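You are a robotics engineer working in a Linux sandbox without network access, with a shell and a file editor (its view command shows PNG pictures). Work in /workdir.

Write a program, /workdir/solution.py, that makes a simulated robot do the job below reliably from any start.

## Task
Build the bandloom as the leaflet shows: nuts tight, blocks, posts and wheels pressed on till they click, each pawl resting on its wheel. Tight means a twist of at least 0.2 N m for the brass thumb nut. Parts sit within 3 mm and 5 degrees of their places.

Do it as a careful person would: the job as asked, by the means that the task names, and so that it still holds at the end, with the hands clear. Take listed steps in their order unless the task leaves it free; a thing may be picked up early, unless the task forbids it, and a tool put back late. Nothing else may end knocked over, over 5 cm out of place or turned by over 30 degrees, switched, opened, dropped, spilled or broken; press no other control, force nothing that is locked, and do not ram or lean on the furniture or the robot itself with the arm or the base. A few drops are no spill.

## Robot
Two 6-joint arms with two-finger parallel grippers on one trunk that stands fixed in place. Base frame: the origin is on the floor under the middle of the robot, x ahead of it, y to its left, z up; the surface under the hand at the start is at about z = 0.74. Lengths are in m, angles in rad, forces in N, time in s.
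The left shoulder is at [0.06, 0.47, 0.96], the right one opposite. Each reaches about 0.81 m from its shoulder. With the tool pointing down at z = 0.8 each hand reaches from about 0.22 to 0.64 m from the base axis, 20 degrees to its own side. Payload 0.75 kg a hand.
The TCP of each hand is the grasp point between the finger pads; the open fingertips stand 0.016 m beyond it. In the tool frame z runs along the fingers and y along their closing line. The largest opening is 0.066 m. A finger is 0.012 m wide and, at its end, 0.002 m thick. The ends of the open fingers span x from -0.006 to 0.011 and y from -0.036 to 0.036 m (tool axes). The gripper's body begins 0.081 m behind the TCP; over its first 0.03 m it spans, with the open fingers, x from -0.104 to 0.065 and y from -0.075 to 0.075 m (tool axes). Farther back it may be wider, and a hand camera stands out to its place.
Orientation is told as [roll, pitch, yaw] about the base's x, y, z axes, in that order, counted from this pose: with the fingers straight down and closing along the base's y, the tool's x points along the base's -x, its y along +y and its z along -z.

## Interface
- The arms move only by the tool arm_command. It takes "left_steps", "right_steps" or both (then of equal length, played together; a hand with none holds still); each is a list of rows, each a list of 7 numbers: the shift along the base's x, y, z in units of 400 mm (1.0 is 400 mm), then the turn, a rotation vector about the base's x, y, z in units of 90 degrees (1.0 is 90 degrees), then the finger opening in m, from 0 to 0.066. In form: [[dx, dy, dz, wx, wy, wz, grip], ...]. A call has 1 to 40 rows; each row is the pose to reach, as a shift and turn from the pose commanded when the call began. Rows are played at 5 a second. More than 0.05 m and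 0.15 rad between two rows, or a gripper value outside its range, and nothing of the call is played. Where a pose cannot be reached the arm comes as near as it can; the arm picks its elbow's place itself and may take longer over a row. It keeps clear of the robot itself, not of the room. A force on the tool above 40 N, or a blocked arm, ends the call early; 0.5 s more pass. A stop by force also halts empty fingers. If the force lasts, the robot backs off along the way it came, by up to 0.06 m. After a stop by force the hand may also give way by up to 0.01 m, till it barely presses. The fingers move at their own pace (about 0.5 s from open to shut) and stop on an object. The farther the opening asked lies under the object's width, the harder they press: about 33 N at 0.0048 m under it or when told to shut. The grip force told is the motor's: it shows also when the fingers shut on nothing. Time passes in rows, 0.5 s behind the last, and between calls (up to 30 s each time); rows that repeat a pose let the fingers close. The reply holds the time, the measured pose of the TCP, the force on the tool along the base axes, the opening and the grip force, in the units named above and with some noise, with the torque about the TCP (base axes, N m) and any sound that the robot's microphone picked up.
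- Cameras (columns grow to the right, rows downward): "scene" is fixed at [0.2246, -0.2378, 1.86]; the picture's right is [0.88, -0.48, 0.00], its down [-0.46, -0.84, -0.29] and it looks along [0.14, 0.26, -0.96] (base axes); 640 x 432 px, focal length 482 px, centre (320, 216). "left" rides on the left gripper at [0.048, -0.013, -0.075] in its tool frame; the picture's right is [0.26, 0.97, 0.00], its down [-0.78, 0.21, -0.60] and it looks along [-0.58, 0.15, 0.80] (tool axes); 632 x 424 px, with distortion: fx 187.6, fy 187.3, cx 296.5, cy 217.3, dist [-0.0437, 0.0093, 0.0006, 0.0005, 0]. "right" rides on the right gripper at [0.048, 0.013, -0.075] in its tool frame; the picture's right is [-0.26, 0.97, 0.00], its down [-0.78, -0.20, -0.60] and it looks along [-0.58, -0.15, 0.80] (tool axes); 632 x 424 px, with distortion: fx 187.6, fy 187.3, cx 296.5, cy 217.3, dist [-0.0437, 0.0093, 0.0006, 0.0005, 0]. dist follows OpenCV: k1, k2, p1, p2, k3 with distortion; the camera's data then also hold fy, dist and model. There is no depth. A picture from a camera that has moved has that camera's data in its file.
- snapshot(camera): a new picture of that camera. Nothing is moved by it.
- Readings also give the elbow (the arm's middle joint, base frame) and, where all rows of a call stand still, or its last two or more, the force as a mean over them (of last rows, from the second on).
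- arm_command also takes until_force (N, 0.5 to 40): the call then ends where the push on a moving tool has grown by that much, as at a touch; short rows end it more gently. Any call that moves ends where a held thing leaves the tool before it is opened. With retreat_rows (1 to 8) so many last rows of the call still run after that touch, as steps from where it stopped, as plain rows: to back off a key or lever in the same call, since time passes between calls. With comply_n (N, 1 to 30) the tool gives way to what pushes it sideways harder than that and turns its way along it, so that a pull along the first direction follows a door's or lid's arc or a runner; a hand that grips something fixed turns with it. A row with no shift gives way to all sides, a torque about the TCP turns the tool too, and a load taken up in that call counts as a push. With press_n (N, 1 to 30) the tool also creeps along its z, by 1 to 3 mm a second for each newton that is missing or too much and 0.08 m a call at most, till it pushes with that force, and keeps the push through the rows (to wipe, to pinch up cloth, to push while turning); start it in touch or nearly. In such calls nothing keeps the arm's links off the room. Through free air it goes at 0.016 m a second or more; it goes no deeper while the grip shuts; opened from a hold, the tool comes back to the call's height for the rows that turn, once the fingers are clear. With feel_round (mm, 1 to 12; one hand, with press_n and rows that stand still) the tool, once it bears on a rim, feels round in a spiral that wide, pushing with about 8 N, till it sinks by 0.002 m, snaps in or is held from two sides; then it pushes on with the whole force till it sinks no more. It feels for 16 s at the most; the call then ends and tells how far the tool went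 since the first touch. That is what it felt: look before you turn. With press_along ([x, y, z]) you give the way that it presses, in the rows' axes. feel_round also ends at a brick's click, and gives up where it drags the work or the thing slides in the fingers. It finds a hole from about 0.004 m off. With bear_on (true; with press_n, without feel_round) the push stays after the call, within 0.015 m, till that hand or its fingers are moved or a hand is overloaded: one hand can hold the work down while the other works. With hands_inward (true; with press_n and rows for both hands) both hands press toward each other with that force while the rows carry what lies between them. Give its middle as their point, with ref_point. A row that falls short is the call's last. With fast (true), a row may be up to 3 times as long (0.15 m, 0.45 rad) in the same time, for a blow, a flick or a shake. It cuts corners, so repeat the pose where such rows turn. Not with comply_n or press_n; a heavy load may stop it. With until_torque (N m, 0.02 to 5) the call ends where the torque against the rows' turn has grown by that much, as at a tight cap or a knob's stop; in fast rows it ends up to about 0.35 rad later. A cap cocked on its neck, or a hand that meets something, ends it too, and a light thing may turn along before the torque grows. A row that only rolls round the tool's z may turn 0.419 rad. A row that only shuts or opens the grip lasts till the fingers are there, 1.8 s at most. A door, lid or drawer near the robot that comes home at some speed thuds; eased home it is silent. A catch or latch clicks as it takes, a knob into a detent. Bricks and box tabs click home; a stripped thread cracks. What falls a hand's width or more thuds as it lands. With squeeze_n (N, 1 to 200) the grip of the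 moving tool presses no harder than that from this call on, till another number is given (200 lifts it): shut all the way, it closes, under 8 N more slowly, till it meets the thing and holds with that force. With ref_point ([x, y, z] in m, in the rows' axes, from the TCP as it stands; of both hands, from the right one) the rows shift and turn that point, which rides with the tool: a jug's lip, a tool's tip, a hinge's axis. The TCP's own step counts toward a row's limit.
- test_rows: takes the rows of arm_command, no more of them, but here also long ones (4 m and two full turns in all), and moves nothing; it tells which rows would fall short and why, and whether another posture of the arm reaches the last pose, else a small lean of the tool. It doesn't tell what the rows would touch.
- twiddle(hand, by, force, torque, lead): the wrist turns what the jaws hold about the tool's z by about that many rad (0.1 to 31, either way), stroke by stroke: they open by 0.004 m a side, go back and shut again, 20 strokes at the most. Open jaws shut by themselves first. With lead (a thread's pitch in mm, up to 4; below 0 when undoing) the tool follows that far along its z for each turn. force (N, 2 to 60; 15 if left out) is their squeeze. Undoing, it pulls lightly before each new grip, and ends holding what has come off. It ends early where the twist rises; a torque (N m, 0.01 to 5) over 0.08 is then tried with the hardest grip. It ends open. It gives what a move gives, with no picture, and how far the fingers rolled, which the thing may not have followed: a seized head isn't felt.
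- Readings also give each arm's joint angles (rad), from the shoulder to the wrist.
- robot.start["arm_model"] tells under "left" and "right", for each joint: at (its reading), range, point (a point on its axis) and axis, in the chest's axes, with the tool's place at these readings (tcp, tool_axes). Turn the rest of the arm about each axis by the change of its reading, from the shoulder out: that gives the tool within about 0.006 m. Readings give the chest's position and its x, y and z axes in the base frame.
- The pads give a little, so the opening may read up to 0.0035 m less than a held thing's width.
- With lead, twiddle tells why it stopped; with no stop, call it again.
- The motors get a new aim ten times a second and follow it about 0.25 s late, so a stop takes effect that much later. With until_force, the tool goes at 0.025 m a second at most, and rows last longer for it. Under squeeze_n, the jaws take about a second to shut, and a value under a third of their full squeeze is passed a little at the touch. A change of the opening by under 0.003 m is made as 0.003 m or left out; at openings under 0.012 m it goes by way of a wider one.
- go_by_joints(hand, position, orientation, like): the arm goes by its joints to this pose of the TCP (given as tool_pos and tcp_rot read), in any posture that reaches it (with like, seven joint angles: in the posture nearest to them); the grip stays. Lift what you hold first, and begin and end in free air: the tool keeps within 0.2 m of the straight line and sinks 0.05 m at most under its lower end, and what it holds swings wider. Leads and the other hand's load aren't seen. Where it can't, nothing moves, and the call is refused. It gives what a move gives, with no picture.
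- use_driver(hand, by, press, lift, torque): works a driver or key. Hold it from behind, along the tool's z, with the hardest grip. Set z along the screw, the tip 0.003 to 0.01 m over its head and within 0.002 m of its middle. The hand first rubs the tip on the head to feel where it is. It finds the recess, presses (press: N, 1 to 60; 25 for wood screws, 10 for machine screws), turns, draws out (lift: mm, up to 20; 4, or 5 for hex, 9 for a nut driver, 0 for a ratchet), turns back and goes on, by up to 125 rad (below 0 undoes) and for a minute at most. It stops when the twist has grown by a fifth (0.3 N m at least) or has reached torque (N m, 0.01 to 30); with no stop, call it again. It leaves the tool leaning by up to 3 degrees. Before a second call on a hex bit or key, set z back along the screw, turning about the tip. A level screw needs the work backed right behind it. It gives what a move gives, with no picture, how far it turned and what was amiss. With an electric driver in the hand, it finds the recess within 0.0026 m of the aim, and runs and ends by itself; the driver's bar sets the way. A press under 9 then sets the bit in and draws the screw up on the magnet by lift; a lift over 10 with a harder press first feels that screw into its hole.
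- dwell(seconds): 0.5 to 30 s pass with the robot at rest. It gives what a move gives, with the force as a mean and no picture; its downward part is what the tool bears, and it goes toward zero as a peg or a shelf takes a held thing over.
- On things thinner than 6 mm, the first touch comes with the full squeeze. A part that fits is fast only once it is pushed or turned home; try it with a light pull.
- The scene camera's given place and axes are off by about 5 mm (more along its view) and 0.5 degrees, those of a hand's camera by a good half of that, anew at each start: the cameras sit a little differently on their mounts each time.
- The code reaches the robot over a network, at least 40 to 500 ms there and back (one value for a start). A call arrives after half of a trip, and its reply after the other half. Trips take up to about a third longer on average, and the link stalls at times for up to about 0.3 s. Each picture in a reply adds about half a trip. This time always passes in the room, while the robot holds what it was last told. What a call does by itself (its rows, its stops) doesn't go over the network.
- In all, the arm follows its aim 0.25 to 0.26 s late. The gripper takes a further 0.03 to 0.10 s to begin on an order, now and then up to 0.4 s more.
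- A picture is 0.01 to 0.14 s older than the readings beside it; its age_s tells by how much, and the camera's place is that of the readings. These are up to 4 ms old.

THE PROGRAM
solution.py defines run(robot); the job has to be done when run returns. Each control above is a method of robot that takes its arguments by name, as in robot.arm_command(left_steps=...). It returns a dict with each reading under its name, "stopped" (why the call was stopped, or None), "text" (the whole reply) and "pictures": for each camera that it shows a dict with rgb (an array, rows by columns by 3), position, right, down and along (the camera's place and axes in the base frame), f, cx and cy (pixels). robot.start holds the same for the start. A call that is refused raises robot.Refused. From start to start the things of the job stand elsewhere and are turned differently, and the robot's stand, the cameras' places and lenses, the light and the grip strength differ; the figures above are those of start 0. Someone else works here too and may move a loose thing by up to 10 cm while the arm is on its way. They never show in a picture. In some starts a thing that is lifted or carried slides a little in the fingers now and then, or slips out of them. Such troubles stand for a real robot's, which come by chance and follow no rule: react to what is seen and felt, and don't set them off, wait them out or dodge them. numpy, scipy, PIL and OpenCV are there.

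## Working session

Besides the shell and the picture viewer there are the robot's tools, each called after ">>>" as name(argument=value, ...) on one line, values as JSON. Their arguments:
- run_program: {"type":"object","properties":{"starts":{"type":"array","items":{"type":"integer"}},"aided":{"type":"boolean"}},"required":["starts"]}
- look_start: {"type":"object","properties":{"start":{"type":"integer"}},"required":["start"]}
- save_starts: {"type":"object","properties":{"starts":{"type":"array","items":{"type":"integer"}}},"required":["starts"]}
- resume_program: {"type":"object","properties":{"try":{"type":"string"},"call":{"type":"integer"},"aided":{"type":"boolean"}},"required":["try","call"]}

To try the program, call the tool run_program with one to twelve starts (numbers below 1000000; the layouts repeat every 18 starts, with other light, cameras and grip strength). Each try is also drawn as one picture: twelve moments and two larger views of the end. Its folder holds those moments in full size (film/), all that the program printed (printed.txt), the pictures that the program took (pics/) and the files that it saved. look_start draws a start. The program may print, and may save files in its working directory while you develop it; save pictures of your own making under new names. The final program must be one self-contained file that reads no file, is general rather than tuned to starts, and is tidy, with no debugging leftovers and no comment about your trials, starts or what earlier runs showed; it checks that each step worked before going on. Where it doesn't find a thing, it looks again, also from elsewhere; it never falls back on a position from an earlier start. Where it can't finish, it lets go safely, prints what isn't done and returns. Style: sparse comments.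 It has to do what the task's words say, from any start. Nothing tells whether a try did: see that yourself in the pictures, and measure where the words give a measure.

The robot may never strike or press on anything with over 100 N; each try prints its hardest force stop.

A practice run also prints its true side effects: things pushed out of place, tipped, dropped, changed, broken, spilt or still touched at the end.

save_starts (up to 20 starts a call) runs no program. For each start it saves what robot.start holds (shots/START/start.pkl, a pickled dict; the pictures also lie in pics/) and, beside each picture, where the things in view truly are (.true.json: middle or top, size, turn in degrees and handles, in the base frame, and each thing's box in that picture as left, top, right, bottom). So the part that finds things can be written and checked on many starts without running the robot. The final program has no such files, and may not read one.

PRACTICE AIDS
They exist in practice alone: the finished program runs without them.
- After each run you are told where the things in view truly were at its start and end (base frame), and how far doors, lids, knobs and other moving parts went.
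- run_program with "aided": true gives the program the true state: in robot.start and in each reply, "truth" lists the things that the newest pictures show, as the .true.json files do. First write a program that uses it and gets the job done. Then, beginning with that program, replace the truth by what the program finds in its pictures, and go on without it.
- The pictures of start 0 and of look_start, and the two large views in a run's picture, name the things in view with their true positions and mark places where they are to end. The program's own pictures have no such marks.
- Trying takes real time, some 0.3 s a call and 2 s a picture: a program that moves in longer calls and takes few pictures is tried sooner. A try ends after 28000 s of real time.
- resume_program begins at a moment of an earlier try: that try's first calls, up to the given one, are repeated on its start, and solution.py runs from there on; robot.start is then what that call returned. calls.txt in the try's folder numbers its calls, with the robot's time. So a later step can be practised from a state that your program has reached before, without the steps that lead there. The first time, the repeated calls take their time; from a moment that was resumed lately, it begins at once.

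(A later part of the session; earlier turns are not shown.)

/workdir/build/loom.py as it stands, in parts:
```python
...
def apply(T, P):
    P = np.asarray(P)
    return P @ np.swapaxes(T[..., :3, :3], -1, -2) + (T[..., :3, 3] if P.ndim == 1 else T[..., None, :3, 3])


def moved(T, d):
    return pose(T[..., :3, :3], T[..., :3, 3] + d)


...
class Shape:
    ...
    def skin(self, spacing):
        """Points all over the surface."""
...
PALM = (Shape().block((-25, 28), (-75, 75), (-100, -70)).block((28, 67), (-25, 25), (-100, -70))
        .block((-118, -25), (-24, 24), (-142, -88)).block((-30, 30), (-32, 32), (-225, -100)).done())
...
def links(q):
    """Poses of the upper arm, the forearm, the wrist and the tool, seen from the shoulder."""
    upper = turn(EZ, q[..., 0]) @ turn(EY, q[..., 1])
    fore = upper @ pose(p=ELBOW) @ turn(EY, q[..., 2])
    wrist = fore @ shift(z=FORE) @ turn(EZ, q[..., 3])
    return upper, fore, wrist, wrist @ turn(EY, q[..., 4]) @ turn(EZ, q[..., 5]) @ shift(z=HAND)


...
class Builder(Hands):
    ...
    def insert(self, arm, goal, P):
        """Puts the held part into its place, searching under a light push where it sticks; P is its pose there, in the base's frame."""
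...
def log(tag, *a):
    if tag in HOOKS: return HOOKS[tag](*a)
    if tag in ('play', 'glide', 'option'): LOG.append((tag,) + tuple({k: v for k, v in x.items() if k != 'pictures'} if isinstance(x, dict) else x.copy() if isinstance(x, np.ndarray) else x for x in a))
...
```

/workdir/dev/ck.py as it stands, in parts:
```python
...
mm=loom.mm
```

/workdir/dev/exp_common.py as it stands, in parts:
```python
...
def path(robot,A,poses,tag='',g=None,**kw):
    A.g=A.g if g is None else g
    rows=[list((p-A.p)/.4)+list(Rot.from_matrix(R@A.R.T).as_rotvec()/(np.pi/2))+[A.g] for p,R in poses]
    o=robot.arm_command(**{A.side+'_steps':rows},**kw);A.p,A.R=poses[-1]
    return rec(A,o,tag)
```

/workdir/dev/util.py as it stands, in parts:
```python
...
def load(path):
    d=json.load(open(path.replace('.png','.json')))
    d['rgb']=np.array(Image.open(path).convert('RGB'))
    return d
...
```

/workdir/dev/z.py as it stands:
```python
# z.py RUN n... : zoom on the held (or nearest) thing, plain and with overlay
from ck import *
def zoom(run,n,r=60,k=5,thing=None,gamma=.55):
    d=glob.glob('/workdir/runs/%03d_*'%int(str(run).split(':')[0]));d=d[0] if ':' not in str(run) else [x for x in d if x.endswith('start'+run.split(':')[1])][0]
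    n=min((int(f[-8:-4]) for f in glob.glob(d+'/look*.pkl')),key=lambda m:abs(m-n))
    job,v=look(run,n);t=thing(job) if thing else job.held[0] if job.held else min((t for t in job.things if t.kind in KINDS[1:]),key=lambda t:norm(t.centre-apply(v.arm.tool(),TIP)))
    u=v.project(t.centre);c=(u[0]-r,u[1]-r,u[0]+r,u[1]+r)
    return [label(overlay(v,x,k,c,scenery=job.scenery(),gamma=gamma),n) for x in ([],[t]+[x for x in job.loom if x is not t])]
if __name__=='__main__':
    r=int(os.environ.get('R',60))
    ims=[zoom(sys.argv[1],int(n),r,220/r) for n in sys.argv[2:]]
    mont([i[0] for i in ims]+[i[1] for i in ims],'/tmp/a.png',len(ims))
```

```bash
cd /workdir && cat dev/harness.py dev/x_j.py dev/debug.py build.py dev/ed.py dev/dry.py
```

```text
# dev harness: call counting, checkpoints, overlays
import io, traceback, glob
sys.path.insert(0,'/workdir/dev')
def mm(x,k=1): return ' '.join('%.*f'%(k,v*1e3) for v in np.ravel(x))
OUT=open('trace.txt','a')
def say(*a): print('[%d]'%Proxy.n,*a,file=OUT,flush=True)
class Proxy:
    n=0;last=None
    def __init__(s,r): s.r=r;s.start=r.start;s.Refused=r.Refused
    def __getattr__(s,name):
        f=getattr(s.r,name)
        def call(**k):
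            Proxy.n+=1
            try: out=f(**k)
            except s.Refused as e: say('REFUSED',name,str(e)[:200]);raise
            if 'left_tool_pos' in out:
                Proxy.last=(Proxy.n,key(out))
                extra=[l for l in out['text'].splitlines() if not any(l.startswith(p) for p in ('clock','left_','right_','chest','left joints allow','right joints allow')) and 'joints allow' not in l]
                if extra or out['stopped']: say('  >>',name,out['stopped'] or '',' / '.join(l for l in extra if l!=out['stopped'])[:700])
            return out
        return call
def key(r): return '%.1f_%s'%(r['clock'],'_'.join('%.4f'%x for x in np.r_[r['left_tool_pos'][:2],r['right_tool_pos'][:2]]))
NAMED={k.name+str(i):k for i,k in enumerate(KINDS+[SHEET,LEAFLET,PLATE]+[k for k,_ in FITTINGS]+[TOOTHED])}
NAMED.update({'shape'+n:k.shape for n,k in list(NAMED.items())})
class Out(pickle.Pickler):
    def persistent_id(s,o):
        if isinstance(o,Proxy): return 'robot'
        if isinstance(o,(Kind,Shape)): return next(n for n,k in NAMED.items() if k is o)
    def reducer_override(s,o):
        if isinstance(o,np.random.Generator): return np.random.default_rng,(int(o.bit_generator.state['state']['state']%1000),)
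        if isinstance(o,View): o.maps={}
        if isinstance(o,type) and o.__module__==View.__module__: return str,('cls:'+o.__name__,)
        if type(o).__module__==View.__module__ and not isinstance(o,type) and not callable(o): return getattr,(Maker,type(o).__name__),o.__dict__
        return NotImplemented
class _Maker:
    def __getattr__(s,n): c=globals()[n];return c.__new__(c)
    def __reduce__(s): raise
Maker=_Maker()
Out.persistent_id0=Out.persistent_id
Out.persistent_id=lambda s,o:'maker' if o is Maker else s.persistent_id0(o)
def dump(o,path):
    with open(path,'wb') as f: Out(f).dump(o)
def undump(path,robot=None):
    class In(pickle.Unpickler):
        def persistent_load(s,n): return robot if n=='robot' else Maker if n=='maker' else NAMED[n]
    return In(open(path,'rb')).load()
def checkpoint(job,what=''):
    os.makedirs('/workdir/dev/ck',exist_ok=True)
    dump((Proxy.last[0],job),'/workdir/dev/ck/%s.pkl'%Proxy.last[1]);say('== checkpoint',Proxy.last[0],what,'cpu %.0f'%time.process_time())
def on_hold(job,view,d,f):
    say('  hold',mm(d),'fit %.2f'%f);on_look(job,view,[t for t in job.things if t in job.loom or t.kind is SHEET])
def on_look(job,view,marks):
    import lib
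    held=[a.held for a in job.arms if a.held]
    im=lib.label(lib.overlay(view,marks+[h for h in held if h not in marks],1.5,(110,40,480,370),scenery=job.scenery(),gamma=.8),Proxy.n)
    cv2.imwrite('look%04d.jpg'%Proxy.n,im,[cv2.IMWRITE_JPEG_QUALITY,88])
    dump((job,view),'look%04d.pkl'%Proxy.n) if KEEP else 0
KEEP=True
def on_survey(job,views):
    dump((job,views),'survey.pkl')
    say(' '.join('%s %s'%(k.name[:3],','.join('%d'%(100*t.merit) for t in job.things if t.kind is k)+'-'*(k.count-sum(t.kind is k for t in job.things))) for k in KINDS[1:]))
HOOKS.update(look=on_look,survey=on_survey,checkpoint=checkpoint,say=say,hold=on_hold)
def begin(robot,cls):
    robot=Proxy(robot)
    if robot.start['clock']>0:
        num=lambda k:np.array(k.split('_'),float)*(.01,1,1,1,1)
        f=min(sorted(glob.glob('/workdir/dev/ck/*.pkl'),key=os.path.getmtime)[::-1],key=lambda f:round(abs(num(os.path.basename(f)[:-4])-num(key(robot.start)))@(3,1,1,1,1),3))
        assert abs(num(os.path.basename(f)[:-4])-num(key(robot.start))).max()<.03,(f,key(robot.start))
        n,job=undump(f,robot);Proxy.n=n;Proxy.last=(n,key(robot.start))
        job.__class__=cls
        for k,v in dict(steps=goals(),still=job.loose(),drags=0,failures=0).items(): job.__dict__.setdefault(k,v)
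        for t in job.things: t.__dict__.setdefault('lost',False)
        for a in job.arms: a.__dict__.setdefault('heard',[]);a.read(robot.start);a.__dict__.setdefault('adrift',False)
        for a in job.arms:
            if abs(a.aim-a.q-a.lead(a.q,0)).max()>.015 and not a.held: a.aim,a.adrift=a.q+a.lead(a.q,0),1.
            if not hasattr(a,'lens'): a.lens=View(pickle.load(open('/workdir/shots/0/start.pkl','rb'))['pictures'][a.side])
        fresh=goals()
        for g,h in zip(sum(fresh,[]),sum(job.steps,[])): g.thing=h.thing;g.done=h.thing is not None
        job.steps=fresh
        return job,True
    job=cls(robot)
    for a in job.arms: a.lens.rgb=None
    return job,False
exec(open('/workdir/dev/harness.py').read())
UPTO=10
def run(robot):
    job,resumed=begin(robot,Job)
    try:
        if not resumed: job.survey();checkpoint(job,'survey')
        if len(job.loom)==1 and not any(t.kind in (PLAIN,EARED) for t in job.held): job.persist(job.site_base)
        for goal in sum(job.steps[:UPTO],[]):
            if goal.done: continue
            arm=next((a for a in job.arms if a.held),None)
            try:
                if arm and resumed and norm((arm.held.T-job.base.T@goal.T)[:3,3])<.009: job.release(arm,goal)
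                if not goal.done: job.persist(job.place,goal,keep=goal.kind,tries=5)
            except Mishap as m:
                say('GAVE UP',goal.kind.name,m)
                if job.held: break
        job.take_stock()
    except Exception: say(traceback.format_exc()[-600:])
    import resource;say('END cpu %.0f mem %d'%(time.process_time(),resource.getrusage(0).ru_maxrss/1000));savelog()


import pickle, time, os, sys
np.set_printoptions(precision=4, suppress=True, linewidth=200)
LOG, HOOKS = [], {}
def log(tag, *a):
    if tag in HOOKS: return HOOKS[tag](*a)
    if tag in ('play', 'glide', 'option'): LOG.append((tag,) + tuple({k: v for k, v in x.items() if k != 'pictures'} if isinstance(x, dict) else x.copy() if isinstance(x, np.ndarray) else x for x in a))
def savelog():
    pickle.dump(LOG, open('log.pkl', 'wb'))
import glob,sys,os,re
src=''.join(open(f).read() for f in sorted(glob.glob('/workdir/src/[a-z]_*.py')))
os.makedirs('/workdir/build',exist_ok=True)
open('/workdir/build/loom.py','w').write(src+open('/workdir/dev/debug.py').read())
final=''.join(l for l in src.splitlines(True) if not l.rstrip().endswith('#dbg'))
open('/workdir/build/final.py','w').write(final)
if len(sys.argv)>1:
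    if sys.argv[1]=='final': open('/workdir/solution.py','w').write(final)
    else: open('/workdir/solution.py','w').write(src+open('/workdir/dev/debug.py').read()+open(sys.argv[1]).read())
def edit(f,*pairs):
    f='/workdir/'+f;s=open(f).read()
    for a,b in zip(pairs[::2],pairs[1::2]):
        assert s.count(a)==1,(f,a,s.count(a))
        s=s.replace(a,b)
    open(f,'w').write(s)
def span(f,a,b,new):
    f='/workdir/'+f;s=open(f).read();assert s.count(a)==1,(f,a,s.count(a))
    i=s.index(a);j=s.index(b,i+1) if b else len(s)
    open(f,'w').write(s[:i]+new+s[j:])
# kinematic dry run of the job on cached layouts: no pictures, ideal arms
from ds import *
import loom,io
BUF=io.StringIO();loom.BUF=BUF
exec(open('/workdir/dev/harness.py').read().replace("open('trace.txt','a')","BUF"),loom.__dict__)
loom.HOOKS['checkpoint']=lambda *a:0
N=dict(calls=0,rows=0,looks=0)
def play(s,aims,grip=None,**how):
    s.grip=s.grip if grip is None else float(np.clip(grip,0,WIDEST));N['calls']+=1;N['rows']+=len(aims)
    s.gap=max(s.grip,getattr(s,'want',.0056)) if s.grip==0 else s.grip;s.aim=aims[-1];s.stopped=None;s.heard+=['snap']*(s.grip<.016 and not s.held);return True
glide0=Arm.glide
def glide(s,path,*a,**k):
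    glide0(s,path,*a,**k);s.q=s.aim=path[-1]
    if slack(s.q)<-.02: loom.say('OUT OF RANGE',s.side,s.q)
    return True
def sweep(s,path,*a,**k):
    return roll(s,path[-1][5],path[-1])
Arm.sweep=sweep
def roll(s,to,aim=None,*a,**k):
    aim=s.aim if aim is None else aim
    if s.grip==0: s.turned=getattr(s,'turned',0)+to-s.aim[5]
    s.q=np.r_[aim[:5] if s.grip==0 else s.q[:5],to];s.aim=np.r_[aim[:5],to];s.torque=np.array([0,0,.1+.5*max(0,getattr(s,'turned',0)-37)]);N['calls']+=1;return True
screw0=Builder.screw
def screw(s,goal):
    for arm in s.arms: arm.turned=0;arm.want=.025
    screw0(s,goal)
Builder.screw=screw;Arm.roll=roll;Arm.feel=lambda *a,**k:None;Arm.go_by_joints=lambda s,q:setattr(s,'q',q)
Arm.play,Arm.glide=play,glide;Arm.snapshot=lambda s:None
def count(*a,**k): N['looks']+=1
loom.rate=lambda t,*a:1
route0=loom.route
def route(arm,q,room,*a):
    p=route0(arm,q,room,*a)
    if p is None: loom.say('NOROUTE slack %.2f'%slack(q),'clear',[round(room.clearance([s]),3) for s in arm.solids(arm.q)[:-1]],[round(room.clearance([s]),3) for s in arm.solids(q)[:-1]],arm.q.round(1),q.round(1))
    return p
loom.route=route
close0=Builder.close
def close(s,arm,t,G,w): arm.want=w;close0(s,arm,t,G,w)
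Builder.close=close;drag0=Builder.drag
def drag(s,*a): s.arms[0].want=.0056;drag0(s,*a)
Builder.drag=drag
Builder.take_stock=lambda s:[s.park(a) for a in s.arms]
for name in ('look','look_in_hand','look_across','find_loom'): setattr(Builder,name,count)
def make(n):
    arms,scene,things,views=cached(n,'found');job=Job(arms[0].robot);job.arms=arms;job.things=things;job.loom=[t for t in things if t.kind is BASE]
    for a in arms: a.heard=[];a.q=a.joints(pose(expm(-1.1*a.sign*EZ)@DOWN,(.18,.23*a.sign,1)))
    for t in job.loose():
        if t.shape.radius<.06 and strain(t,[x for x in things if x.kind in (SHEET,BASE)])>.001 and lowest([t.solid])<level_at(things,t.centre): t.T=moved(t.T,EZ*(level_at(things,t.centre)-lowest([t.solid])).clip(0,.004))
    return job
if __name__=='__main__':
  for n in map(int,sys.argv[1:]):
    job=make(n);t0=time.process_time();BUF.truncate(0);BUF.seek(0);N.update(calls=0,rows=0,looks=0);fails=[]
    try: job.site_base()
    except Mishap as e: fails.append('site: %s'%e)
    for step in job.steps:
        for goal in step:
            try: job.take_stock();job.place(goal)
            except (Mishap,IndexError) as e:
                fails.append(str(e));loom.say('FAIL',e)
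                t=next((a.held for a in job.arms if a.held),None) or (job.loose(goal.kind)+[None])[0]
                for a in job.arms: a.held=None;a.gap=WIDEST;a.q=a.joints(pose(expm(-1.1*a.sign*EZ)@DOWN,(.18,.23*a.sign,1)))
                if t: fails[-1]+=' %s%s'%(t.centre.round(2),t.T[2,:3].round(1));t.in_hand=False;t.T=job.base.T@goal.T;job.loom.append(t)
    txt=BUF.getvalue();open('/tmp/dry%d.txt'%n,'w').write(txt)
    print(n,'%.0fs'%(time.process_time()-t0),*N.values(),'base',job.base.T[:2,3].round(3),'%.0f'%np.degrees(heading(job.base.T[:3,0])),'str %.1f'%job.stretch(job.base.T),'site',txt.count('site'),'closes',txt.count('close'),'oor',txt.count('OUT OF'),fails,flush=True)
```

```bash
cd /workdir && ls; ls runs 2>/dev/null | tail -5; cat dev/tr.sh dev/st.py dev/zz.py dev/ck.py dev/fv.py; df -h /workdir | tail -1
```

```text
build
build.py
dev
pics
runs
shots
solution.py
src
start0
039_start1
039_start2
039_start3
039_start4
039_start5
#!/bin/bash
# tr.sh RUN [grep-pattern] : trace of the newest (or given) run
d=$(ls -d /workdir/runs/${1:-*}* | tail -1); [ -z "$1" ] && d=$(ls -d /workdir/runs/* | tail -1)
echo $d; grep -E "${2:-.}" $d/trace.txt | cut -c1-${3:-170}
# st.py RUN... : per kind, what the insertions looked like
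import sys,glob,re,numpy as np,collections
R=collections.defaultdict(list)
for run in sys.argv[1:]:
  for d in sorted(glob.glob('/workdir/runs/%03d_*'%int(run))):
    s=d.split('start')[1];kind=None;n=0
    for l in open(d+'/trace.txt'):
        w=l.split()
        if len(w)<2: continue
        if w[1]=='plan': kind=w[2];n=0;h=np.zeros(3);tap=None
        elif w[1] in('spiral','felt'): n+=1;tap=w[2:5]
        elif w[1]=='tap': tap=w[2:5]
        elif w[1]=='placed' and tap: R[kind].append((s,w[0],n,[float(x) for x in tap],[float(x) for x in w[2:8]],float(w[8])))
for k,l in R.items():
    ok=[x for x in l if x[5]>.4];t=np.array([x[3] for x in ok]);p=np.array([x[4] for x in ok])
    print('%-7s n %d searches'%(k,len(l)),''.join('%x'%min(15,x[2]) for x in l),'tap',np.median(t,0).round(1),t.std(0).round(1),'placed',np.median(p[:,:3],0).round(1),p[:,:3].std(0).round(1),'fit',np.percentile([x[5] for x in l],[10,50]).round(2),'| low:',' '.join('%s%s%.2f'%(x[0],x[1],x[5]) for x in l if x[5]<.45))
# zz.py RUN:start:n ... : zoom around the tool tip, plain and overlaid
from z import *
r=int(os.environ.get('R',70));ims=[]
for a in sys.argv[1:]:
    run,s,n=a.split(':');ims.append(zoom(run+':'+s,int(n),r,int(os.environ.get('W',300))/2/r,gamma=.75))
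mont([i[0] for i in ims]+[i[1] for i in ims],'/tmp/a.png',len(ims))
from lib import *
import loom,io,glob,os
exec(open('/workdir/dev/harness.py').read().replace("open('trace.txt','a')","sys.stdout"),loom.__dict__)
from loom import *
def look(run,n):
    d=glob.glob('/workdir/runs/%03d_*'%int(str(run).split(':')[0]));d=d[0] if ':' not in str(run) else [x for x in d if x.endswith('start'+run.split(':')[1])][0]
    return loom.undump('%s/look%04d.pkl'%(d,n))
mm=loom.mm
# fv.py RUN:start:n ... : whole hand pictures with everything overlaid
from ck import *
ims=[]
for a in sys.argv[1:]:
    run,s,n=a.split(':');d=glob.glob('/workdir/runs/%03d_start%s'%(int(run),s))[0]
    n=min((int(f[-8:-4]) for f in glob.glob(d+'/look*.pkl')),key=lambda m:abs(m-int(n)));job,v=look(run+':'+s,n)
    ims.append(label(overlay(v,job.things,float(os.environ.get('K',1.2)),scenery=job.scenery(),gamma=.9),n))
mont(ims,'/tmp/a.png',2)
/dev/vda        252G  8.8G   73G  11% /
```

View /workdir/pics/leaflet.png

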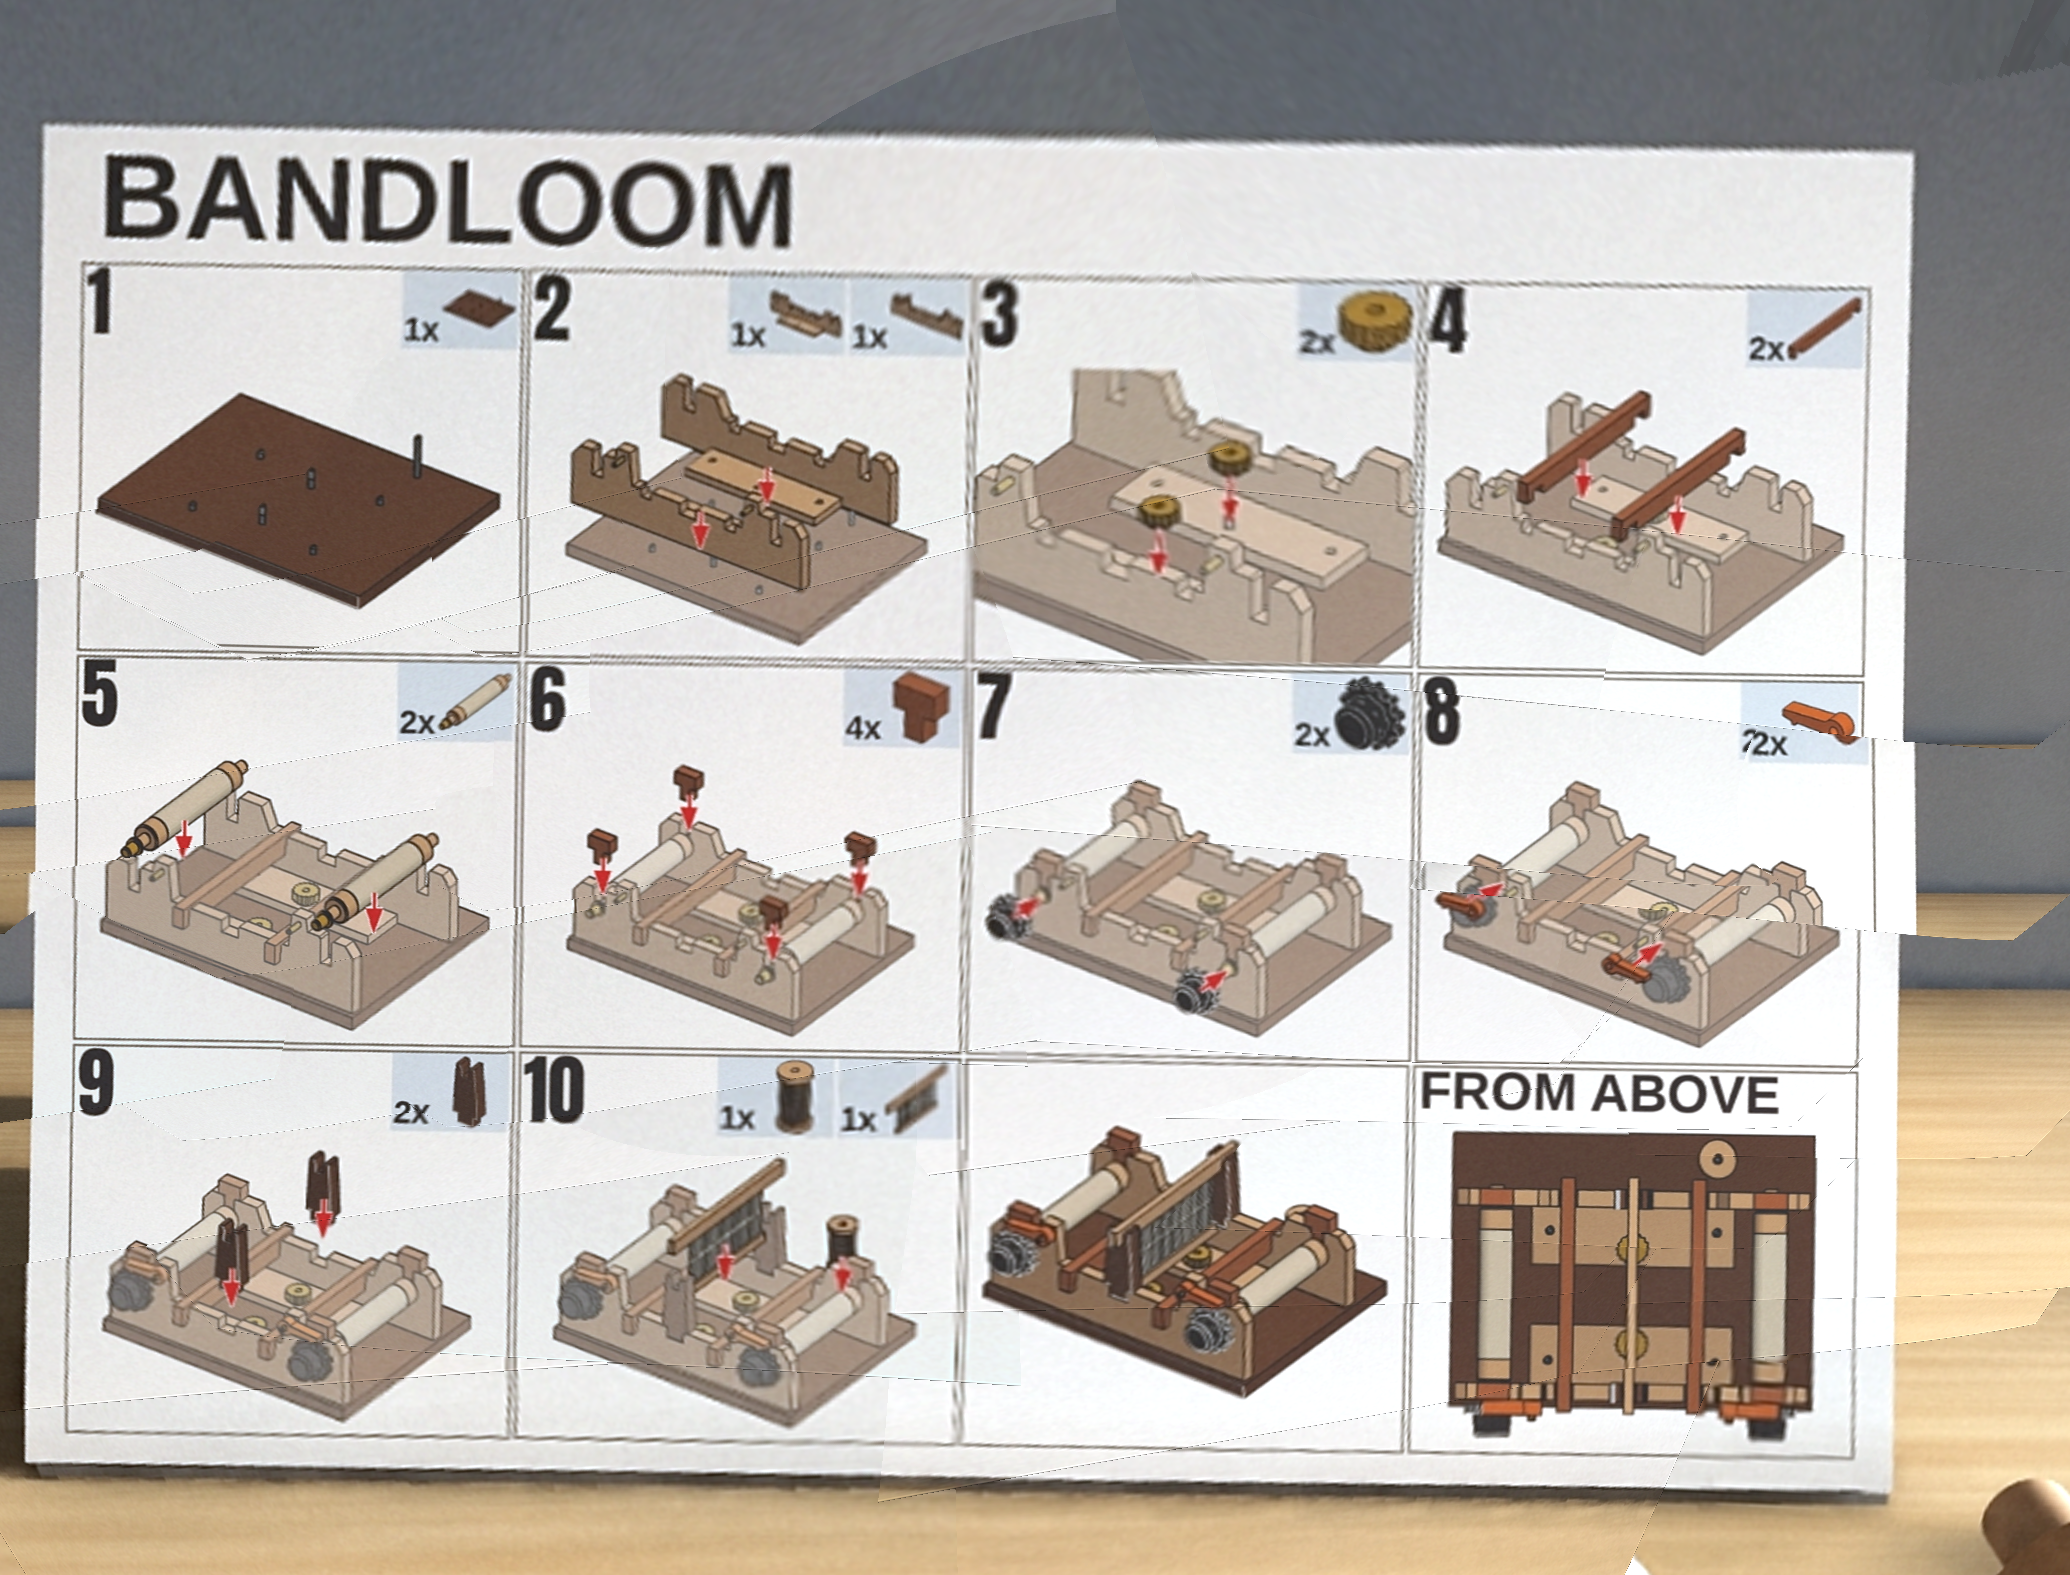

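```bash
cd /workdir/runs && grep -n -B14 -A8 "ADRIFT right 89" 039_start0/trace.txt | cut -c1-260; grep -c ADRIFT 039_start*/trace.txt; grep -h MISHAP 039_start[02345]/trace.txt | cut -d' ' -f3- | sort | uniq -c | sort -rn; cat ../dev/pl.py
```

```text
417-[879]   placed 0.2 0.2 0.1 5.8 11.4 -3.0 0.57
418-[879] == checkpoint 878 placed block cpu 91
419-[882]   loom fit 0.74 0.74 0.7 1.7 -0.0 -0.0 -0.1 1.9
420-[882] plan block 4.0 ['R12', 'L13']
421-[885]   loom 40 0.78
422-[885]   seen -1.9 0.1 -0.3 -13.1 19.7 -10.6 fit 0.67
423-[886]   >> arm_command  right hand out of reach, approached as far as the arm can: row 2 (row 2: the arm would meet the robot's body; short by 0.005 m and 0.0 rad)
424-[887]   loom 32 0.75
425-[887]   seen 0.2 0.5 -0.1 0.8 8.9 -1.1 fit 0.68
426-[893]   close right block miss -0.0 -1.0 -26.0 -0.7 -14.1 -11.2 gap 0.0 11.8 25.6
427-[895]   >> arm_command  right hand out of reach, approached as far as the arm can: row 5 (row 5: the arm would meet the robot's body; short by 0.007 m and 0.0 rad)
428-[895] MISHAP the fingers missed the block
429-[896]   >> arm_command  right hand out of reach, approached as far as the arm can: row 1 (row 1: the arm would meet the robot's body; short by 0.011 m and 0.087 rad)
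430-[897]   >> arm_command  right hand out of reach, approached as far as the arm can: row 1 (row 1: the arm would meet the robot's body; short by 0.007 m and 0.105 rad)
431:[897] ADRIFT right 89.5 -181.3 -183.7 701.4 -580.7 602.1
432-[898]   >> arm_command  right hand out of reach, approached as far as the arm can: row 10 (row 10: the arm would meet the robot's body; short by 0.002 m and 0.052 rad)
433-[899]   >> arm_command  right hand out of reach, approached as far as the arm can: row 1 (row 1: the arm would meet the robot's body; short by 0.001 m and 0.087 rad)
434-[900]   >> arm_command  right hand out of reach, approached as far as the arm can: row 7 (row 7: joint 6 at its end (1 is at the shoulder); short by 0.008 m and 0.035 rad)
435-[902]   loom fit 0.74 0.74 -0.6 0.2 0.0 -0.0 -0.1 -0.6
436-[902] lost block [ 0.3038 -0.3353  0.751 ]
437-[909]   loom 35 0.72
438-[909]   loom 0 0.00
439-[909]   loom 85 0.78
039_start0/trace.txt:1
039_start1/trace.txt:4
039_start2/trace.txt:2
039_start3/trace.txt:0
039_start4/trace.txt:0
039_start5/trace.txt:0
     15 the nut does not come tight
      5 the block does not click
      3 the fingers missed the pawl
      2 the wheel is not where it was
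      2 no way for the right arm
      1 the post is not where it was
      1 the fingers missed the block
      1 the eared side slipped out
# pl.py RUN a b : readings of calls
import sys,pickle,glob,numpy as np
r=sys.argv[1].split(':');d=[x for x in sorted(glob.glob('/workdir/runs/%03d_*'%int(r[0]))) if len(r)==1 or x.endswith('start'+r[1])][0]
L=pickle.load(open(d+'/log.pkl','rb'))
C=[l.split() for l in open(d+'/calls.txt') if l[0].isdigit()];t=np.array([float(c[1]) for c in C])
for x in L:
    if x[0]!='play': continue
    _,side,aim,q,R=x;n=int(C[np.argmin(abs(t-R['clock']))][0])
    if int(sys.argv[2])<=n<=int(sys.argv[3]):
        k=side+'_';print(n,side[0],'q6 %.2f'%q[5],'p',*['%.1f'%(v*1e3) for v in R[k+'tool_pos']],'F',*['%.0f'%v for v in R[k+'contact_force']],'M %.2f'%R[k+'ft_torque'][2],'gap %.1f'%(R[k+'finger_gap']*1e3),(R['stopped'] or '')[:30])
```

```bash
cd /workdir/dev && grep -h "out of reach" ../runs/0[23]*/trace.txt | sed -E 's/.*\(row [0-9]+: //; s/; short.*//' | sort | uniq -c; grep -l "robot's body" ../runs/*/trace.txt; cat > /tmp/t.py <<'E'
import sys;sys.path.insert(0,'/workdir/dev')
from ck import *
import pickle
for d in sorted(glob.glob('/workdir/runs/0*_start*')):
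    if not os.path.exists(d+'/log.pkl'): continue
    try: L=pickle.load(open(d+'/log.pkl','rb'))
    except Exception as e: continue
    n=0
    for x in L:
        if x[0]=='play' and "robot's body" in x[4]['text']:
            _,side,aim,q,R=x;n+=1
            if n>4: break
            sh=np.array([.06,.47*(1 if side=='left' else -1),.96])
            F=[moved(T,sh) for T in links(q)]
            print(d[-10:],side,q.round(2),'tcp',mm(F[3][:3,3],0),'wrist',mm(F[2][:3,3],0),'elbow',mm(F[1][:3,3],0),'z',F[3][:3,2].round(2),'x',F[3][:3,0].round(2),'palm lo',mm(apply(F[3],PALM.corners).min(0),0), 'aim tcp',mm(links(aim)[3][:3,3]+sh,0))
E
python /tmp/t.py
```

```text
      1 joint 6 at its end (1 is at the shoulder)
      7 the arm would meet the robot's body
../runs/039_start0/trace.txt
../runs/039_start1/trace.txt
039_start0 right [-0.42  0.29  2.76  1.47  0.85  2.7 ] tcp 276 -403 799 wrist 217 -540 932 elbow 191 -529 1230 z [ 0.3   0.69 -0.66] x [ 0.27 -0.73 -0.63] palm lo 171 -580 793 aim tcp 284 -381 781
039_start0 right [-0.51  0.23  2.75  1.32  0.88  2.79] tcp 268 -414 811 wrist 212 -554 942 elbow 171 -532 1238 z [ 0.28  0.7  -0.66] x [ 0.28 -0.71 -0.64] palm lo 164 -594 804 aim tcp 279 -401 798
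039_start0 right [-0.51  0.23  2.75  1.31  0.89  2.79] tcp 268 -415 811 wrist 212 -555 942 elbow 171 -532 1238 z [ 0.28  0.7  -0.66] x [ 0.28 -0.71 -0.64] palm lo 164 -594 804 aim tcp 203 -243 953
039_start0 right [-0.51  0.23  2.75  1.31  0.89  2.79] tcp 268 -415 811 wrist 212 -555 942 elbow 171 -532 1238 z [ 0.28  0.7  -0.66] x [ 0.28 -0.71 -0.64] palm lo 164 -594 804 aim tcp 178 -215 1006
039_start1 right [ 0.97 -0.22  2.71 -0.81  0.94 -2.17] tcp 247 -405 867 wrist 160 -325 1028 elbow 56 -475 1266 z [ 0.43 -0.4  -0.81] x [0.8  0.59 0.14] palm lo 81 -456 876 aim tcp 249 -404 863
```

```bash
cd /workdir/runs/039_start0 && ls | grep -v look | head -20; ls film | head -20; python -c "
import cv2,glob
f=sorted(glob.glob('film/*'));im=cv2.imread(f[-1]);print(f[-1],im.shape)
import numpy as np
ims=[cv2.imread(x) for x in (f[0],f[-2],f[-1])]
h=min(i.shape[0] for i in ims);cv2.imwrite('/tmp/a.png',np.hstack([cv2.resize(i,(int(i.shape[1]*420/i.shape[0]),420)) for i in ims]))"
```

```text
calls.txt
film
film.png
log.pkl
pics
printed.txt
solution.py
survey.pkl
trace.txt
00_0s.png
01_102s.png
02_254s.png
03_585s.png
04_962s.png
05_1278s.png
06_1583s.png
07_1839s.png
08_2135s.png
09_2476s.png
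10_2763s.png
11_2919s.png
film/11_2919s.png (400, 640, 3)
```

View /tmp/a.png

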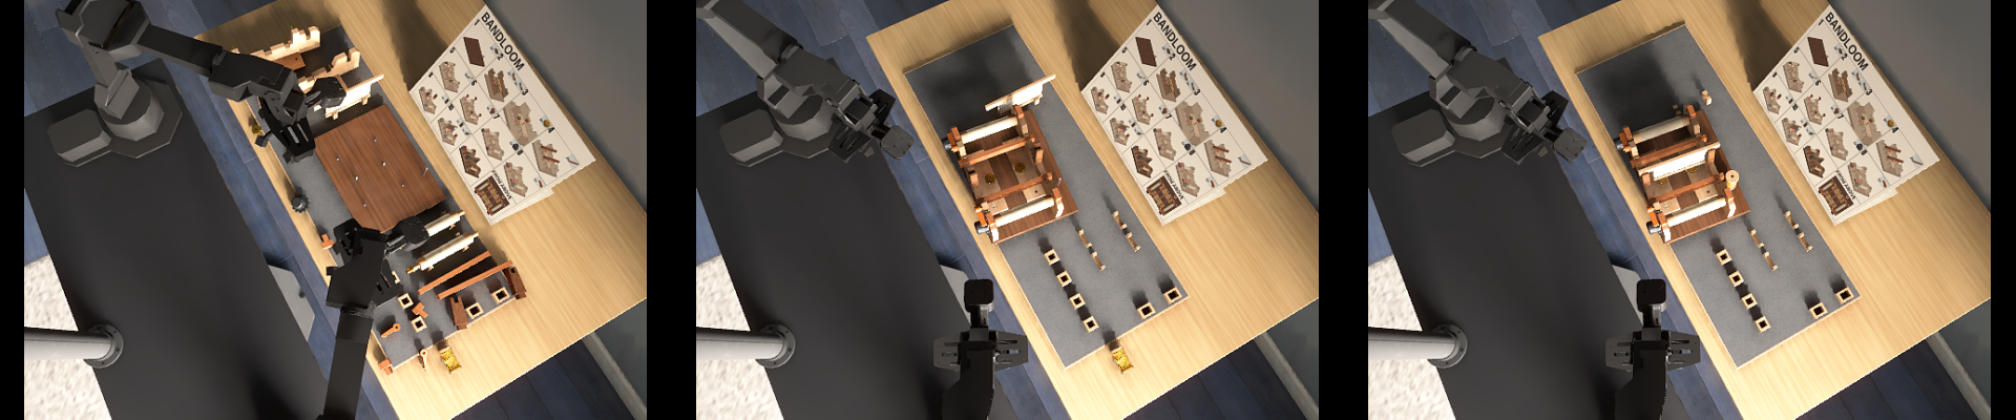

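```bash
cd /workdir/dev && cat > /tmp/t.py <<'E'
import sys;sys.path.insert(0,'/workdir/dev')
from ck import *
import pickle
P=PALM.skin(.012)
rows=[]
for d in sorted(glob.glob('/workdir/runs/03*_start*')):
    if not os.path.exists(d+'/log.pkl'): continue
    L=pickle.load(open(d+'/log.pkl','rb'))
    for x in L:
        if x[0]=='play':
            _,side,aim,q,R=x
            X=apply(links(q)[3],P);out=[]
            for top in (-.09,-.03,.03,.09):
                Y=X[X[:,2]<top];out.append(np.hypot(Y[:,0],Y[:,1]).min() if len(Y) else 9)
            rows.append((min(out[:3]),out,"robot's body" in R['text'],d[-10:],side,q))
rows.sort(key=lambda r:r[0])
seen=set()
for r in rows[:400]:
    k=(r[3],r[2],round(r[0],2))
    if k in seen: continue
    seen.add(k);print(mm(r[1],0),r[2],r[3],r[4],r[5].round(2))
    if len(seen)>25: break
E
python /tmp/t.py
```

```text
9000 61 54 54 True 039_start1 right [ 0.97 -0.22  2.71 -0.81  0.94 -2.17]
125 73 66 66 True 039_start0 right [-0.38  0.12  2.75  1.19  0.85  2.32]
169 92 90 90 False 039_start0 right [-0.21  0.15  2.62  1.09  0.96  2.26]
9000 100 96 96 False 039_start1 right [ 0.45 -0.17  2.64 -0.35  0.45 -2.47]
104 104 104 104 True 039_start0 right [-0.51  0.23  2.75  1.31  0.89  2.79]
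147 105 105 102 False 039_start0 right [-0.04 -0.23  2.77  0.98  0.75  3.06]
112 112 112 112 True 039_start0 right [-0.42  0.29  2.76  1.47  0.85  2.7 ]
9000 114 113 113 False 039_start3 left [-0.1  -0.09  2.52 -0.05  0.68 -2.76]
123 123 123 123 False 039_start0 right [-0.31  0.39  2.74  1.65  0.84  2.61]
134 126 126 126 False 039_start0 right [-0.18 -0.07  2.75  1.16  0.61  0.36]
136 127 127 127 False 035_start0 right [-0.16 -0.09  2.74  1.1   0.6   0.3 ]
160 128 128 128 False 039_start3 left [-1.11  0.4   2.73  1.79  1.15 -2.58]
209 131 131 131 False 039_start4 left [-0.46  0.05  2.58 -1.07  0.48 -2.56]
140 131 131 131 False 038_start0 right [-0.14 -0.09  2.73  1.11  0.58  0.31]
132 132 132 132 False 039_start1 right [ 0.13  0.32  2.51  0.6   0.76 -2.75]
186 134 134 134 False 039_start2 left [-1.11  0.33  2.72  1.95  1.08 -2.79]
172 135 135 135 False 039_start3 left [-0.93  0.47  2.69  1.98  1.15 -2.61]
137 137 137 137 False 039_start0 right [ 0.    0.15  2.74  1.63  0.49 -0.05]
220 139 139 139 False 039_start4 left [-0.44  0.06  2.54 -1.03  0.5  -2.58]
179 140 140 140 False 039_start2 left [-1.05  0.41  2.69  2.    1.1  -2.84]
150 140 140 140 False 039_start1 right [ 0.08  0.22  2.47  0.47  0.88 -2.63]
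141 141 141 141 False 035_start0 right [-0.01  0.12  2.72  1.48  0.47  0.02]
9000 154 142 142 False 037_start0 right [ 0.63 -0.09  2.43 -0.8   0.83 -2.48]
145 145 145 145 False 038_start0 right [0.01 0.12 2.71 1.46 0.46 0.06]
187 145 145 145 False 039_start2 left [-0.99  0.42  2.66  2.08  1.1  -2.83]
230 147 147 147 False 039_start4 left [-0.41  0.09  2.5  -1.01  0.51 -2.59]
```

```bash
cd /workdir/dev && python st.py 39; python - <<'E'
import glob,os
for d in sorted(glob.glob('/workdir/runs/03[5-9]_*')):
    f=sorted(glob.glob(d+'/look*.jpg'))
    if len(f)<3: continue
    t=[os.path.getmtime(x) for x in f];n=[int(x[-8:-4]) for x in f]
    print(d[-10:],n[0],n[-1],'%.0f s'%(t[-1]-t[0]),'%.2f s/call'%((t[-1]-t[0])/(n[-1]-n[0])))
E
grep -o '"name": "[^"]*"' -h ../shots/*/pics/*scene*.true.json 2>/dev/null | sort | uniq -c | sort -rn | head -40; ls ../shots/0 ../shots/0/pics; free -m
```

```text
plain   n 6 searches 041011 tap [0.  0.6 1.2] [0.9 0.8 0.3] placed [0.3 0.2 0.8] [0.8 0.3 0.1] fit [0.58 0.66] | low: 
eared   n 6 searches 202022 tap [-0.4 -0.6  2.3] [1.1 0.9 1.8] placed [-0.   0.2  0.5] [0.5 0.4 1.1] fit [0.66 0.68] | low: 
nut     n 11 searches 00010000000 tap [0.  1.2 4.1] [1.  1.3 0.3] placed [0.  0.3 5.6] [0.4 0.5 0.2] fit [0.15 0.54] | low: 1[632]0.15 2[556]0.21 4[295]0.22 5[400]0.11
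brace   n 12 searches 101200000001 tap [ 0.3 -0.2  0.4] [0.9 0.9 1.4] placed [0.4 0.2 0. ] [0.3 0.5 0.2] fit [0.64 0.69] | low: 
beam    n 12 searches 001000000100 tap [0.4 0.2 0.2] [0.7 0.9 1.1] placed [-0.1 -0.4  0. ] [0.5 0.7 0.4] fit [0.67 0.72] | low: 
block   n 21 searches 100212040001101012002 tap [ 0.1 -0.   3.1] [0.9 1.  1.5] placed [0.2 0.  0.1] [0.5 0.5 0.3] fit [0.52 0.6 ] | low: 2[1572]0.10
wheel   n 10 searches 0100200101 tap [ 0.4 -1.  -0.6] [0.9 0.8 0.6] placed [-1.  -1.7  0.4] [1.1 1.3 0.5] fit [0.41 0.5 ] | low: 0[1130]0.41 2[1700]0.41
pawl    n 11 searches 11220201111 tap [-0.1 -0.5  0.1] [0.5 1.  0.9] placed [-0.2 -0.7 -0.3] [0.3 1.  0.3] fit [0.33 0.65] | low: 1[2173]0.27 2[1823]0.33
post    n 11 searches 01100000101 tap [0.  0.  1.6] [0.9 0.5 1.1] placed [-0.4 -0.1  0. ] [0.5 0.2 0.2] fit [0.56 0.61] | low: 
bobbin  n 5 searches 00000 tap [ 0.  -0.4 -0.5] [0.7 0.5 1.4] placed [-0.6 -0.2  0.2] [0.6 0.6 0.1] fit [0.63 0.69] | low: 
heddle  n 5 searches 20000 tap [ 0.8 -0.3  5.1] [0.8 0.6 2.9] placed [0.2 0.1 0. ] [0.4 0.2 0.1] fit [0.62 0.71] | low: 
035_start0 268 929 898 s 1.36 s/call
037_start0 734 1563 788 s 0.95 s/call
038_start0 734 1435 916 s 1.31 s/call
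039_start0 71 1406 2175 s 1.63 s/call
039_start1 70 2675 5707 s 2.19 s/call
039_start2 66 1985 2661 s 1.39 s/call
039_start3 71 1276 2083 s 1.73 s/call
039_start4 70 1779 2320 s 1.36 s/call
039_start5 65 1663 1925 s 1.20 s/call
     36 "name": "round warp beam"
     36 "name": "orange pawl"
     36 "name": "notched brace"
     36 "name": "brass thumb nut"
     36 "name": "black ratchet wheel"
     18 "name": "yellow weft bobbin"
     18 "name": "white rigid heddle"
     18 "name": "plain loom side"
     18 "name": "eared loom side"
     18 "name": "bearing block"
     18 "name": "band loom base"
../shots/0:
pics
start.pkl

../shots/0/pics:
000_left.json
000_left.png
000_left.true.json
000_right.json
000_right.png
000_right.true.json
000_scene.json
000_scene.png
000_scene.true.json
               total        used        free      shared  buff/cache   available
Mem:            3984         392        3460          13         381        3592
Swap:              0           0           0
```

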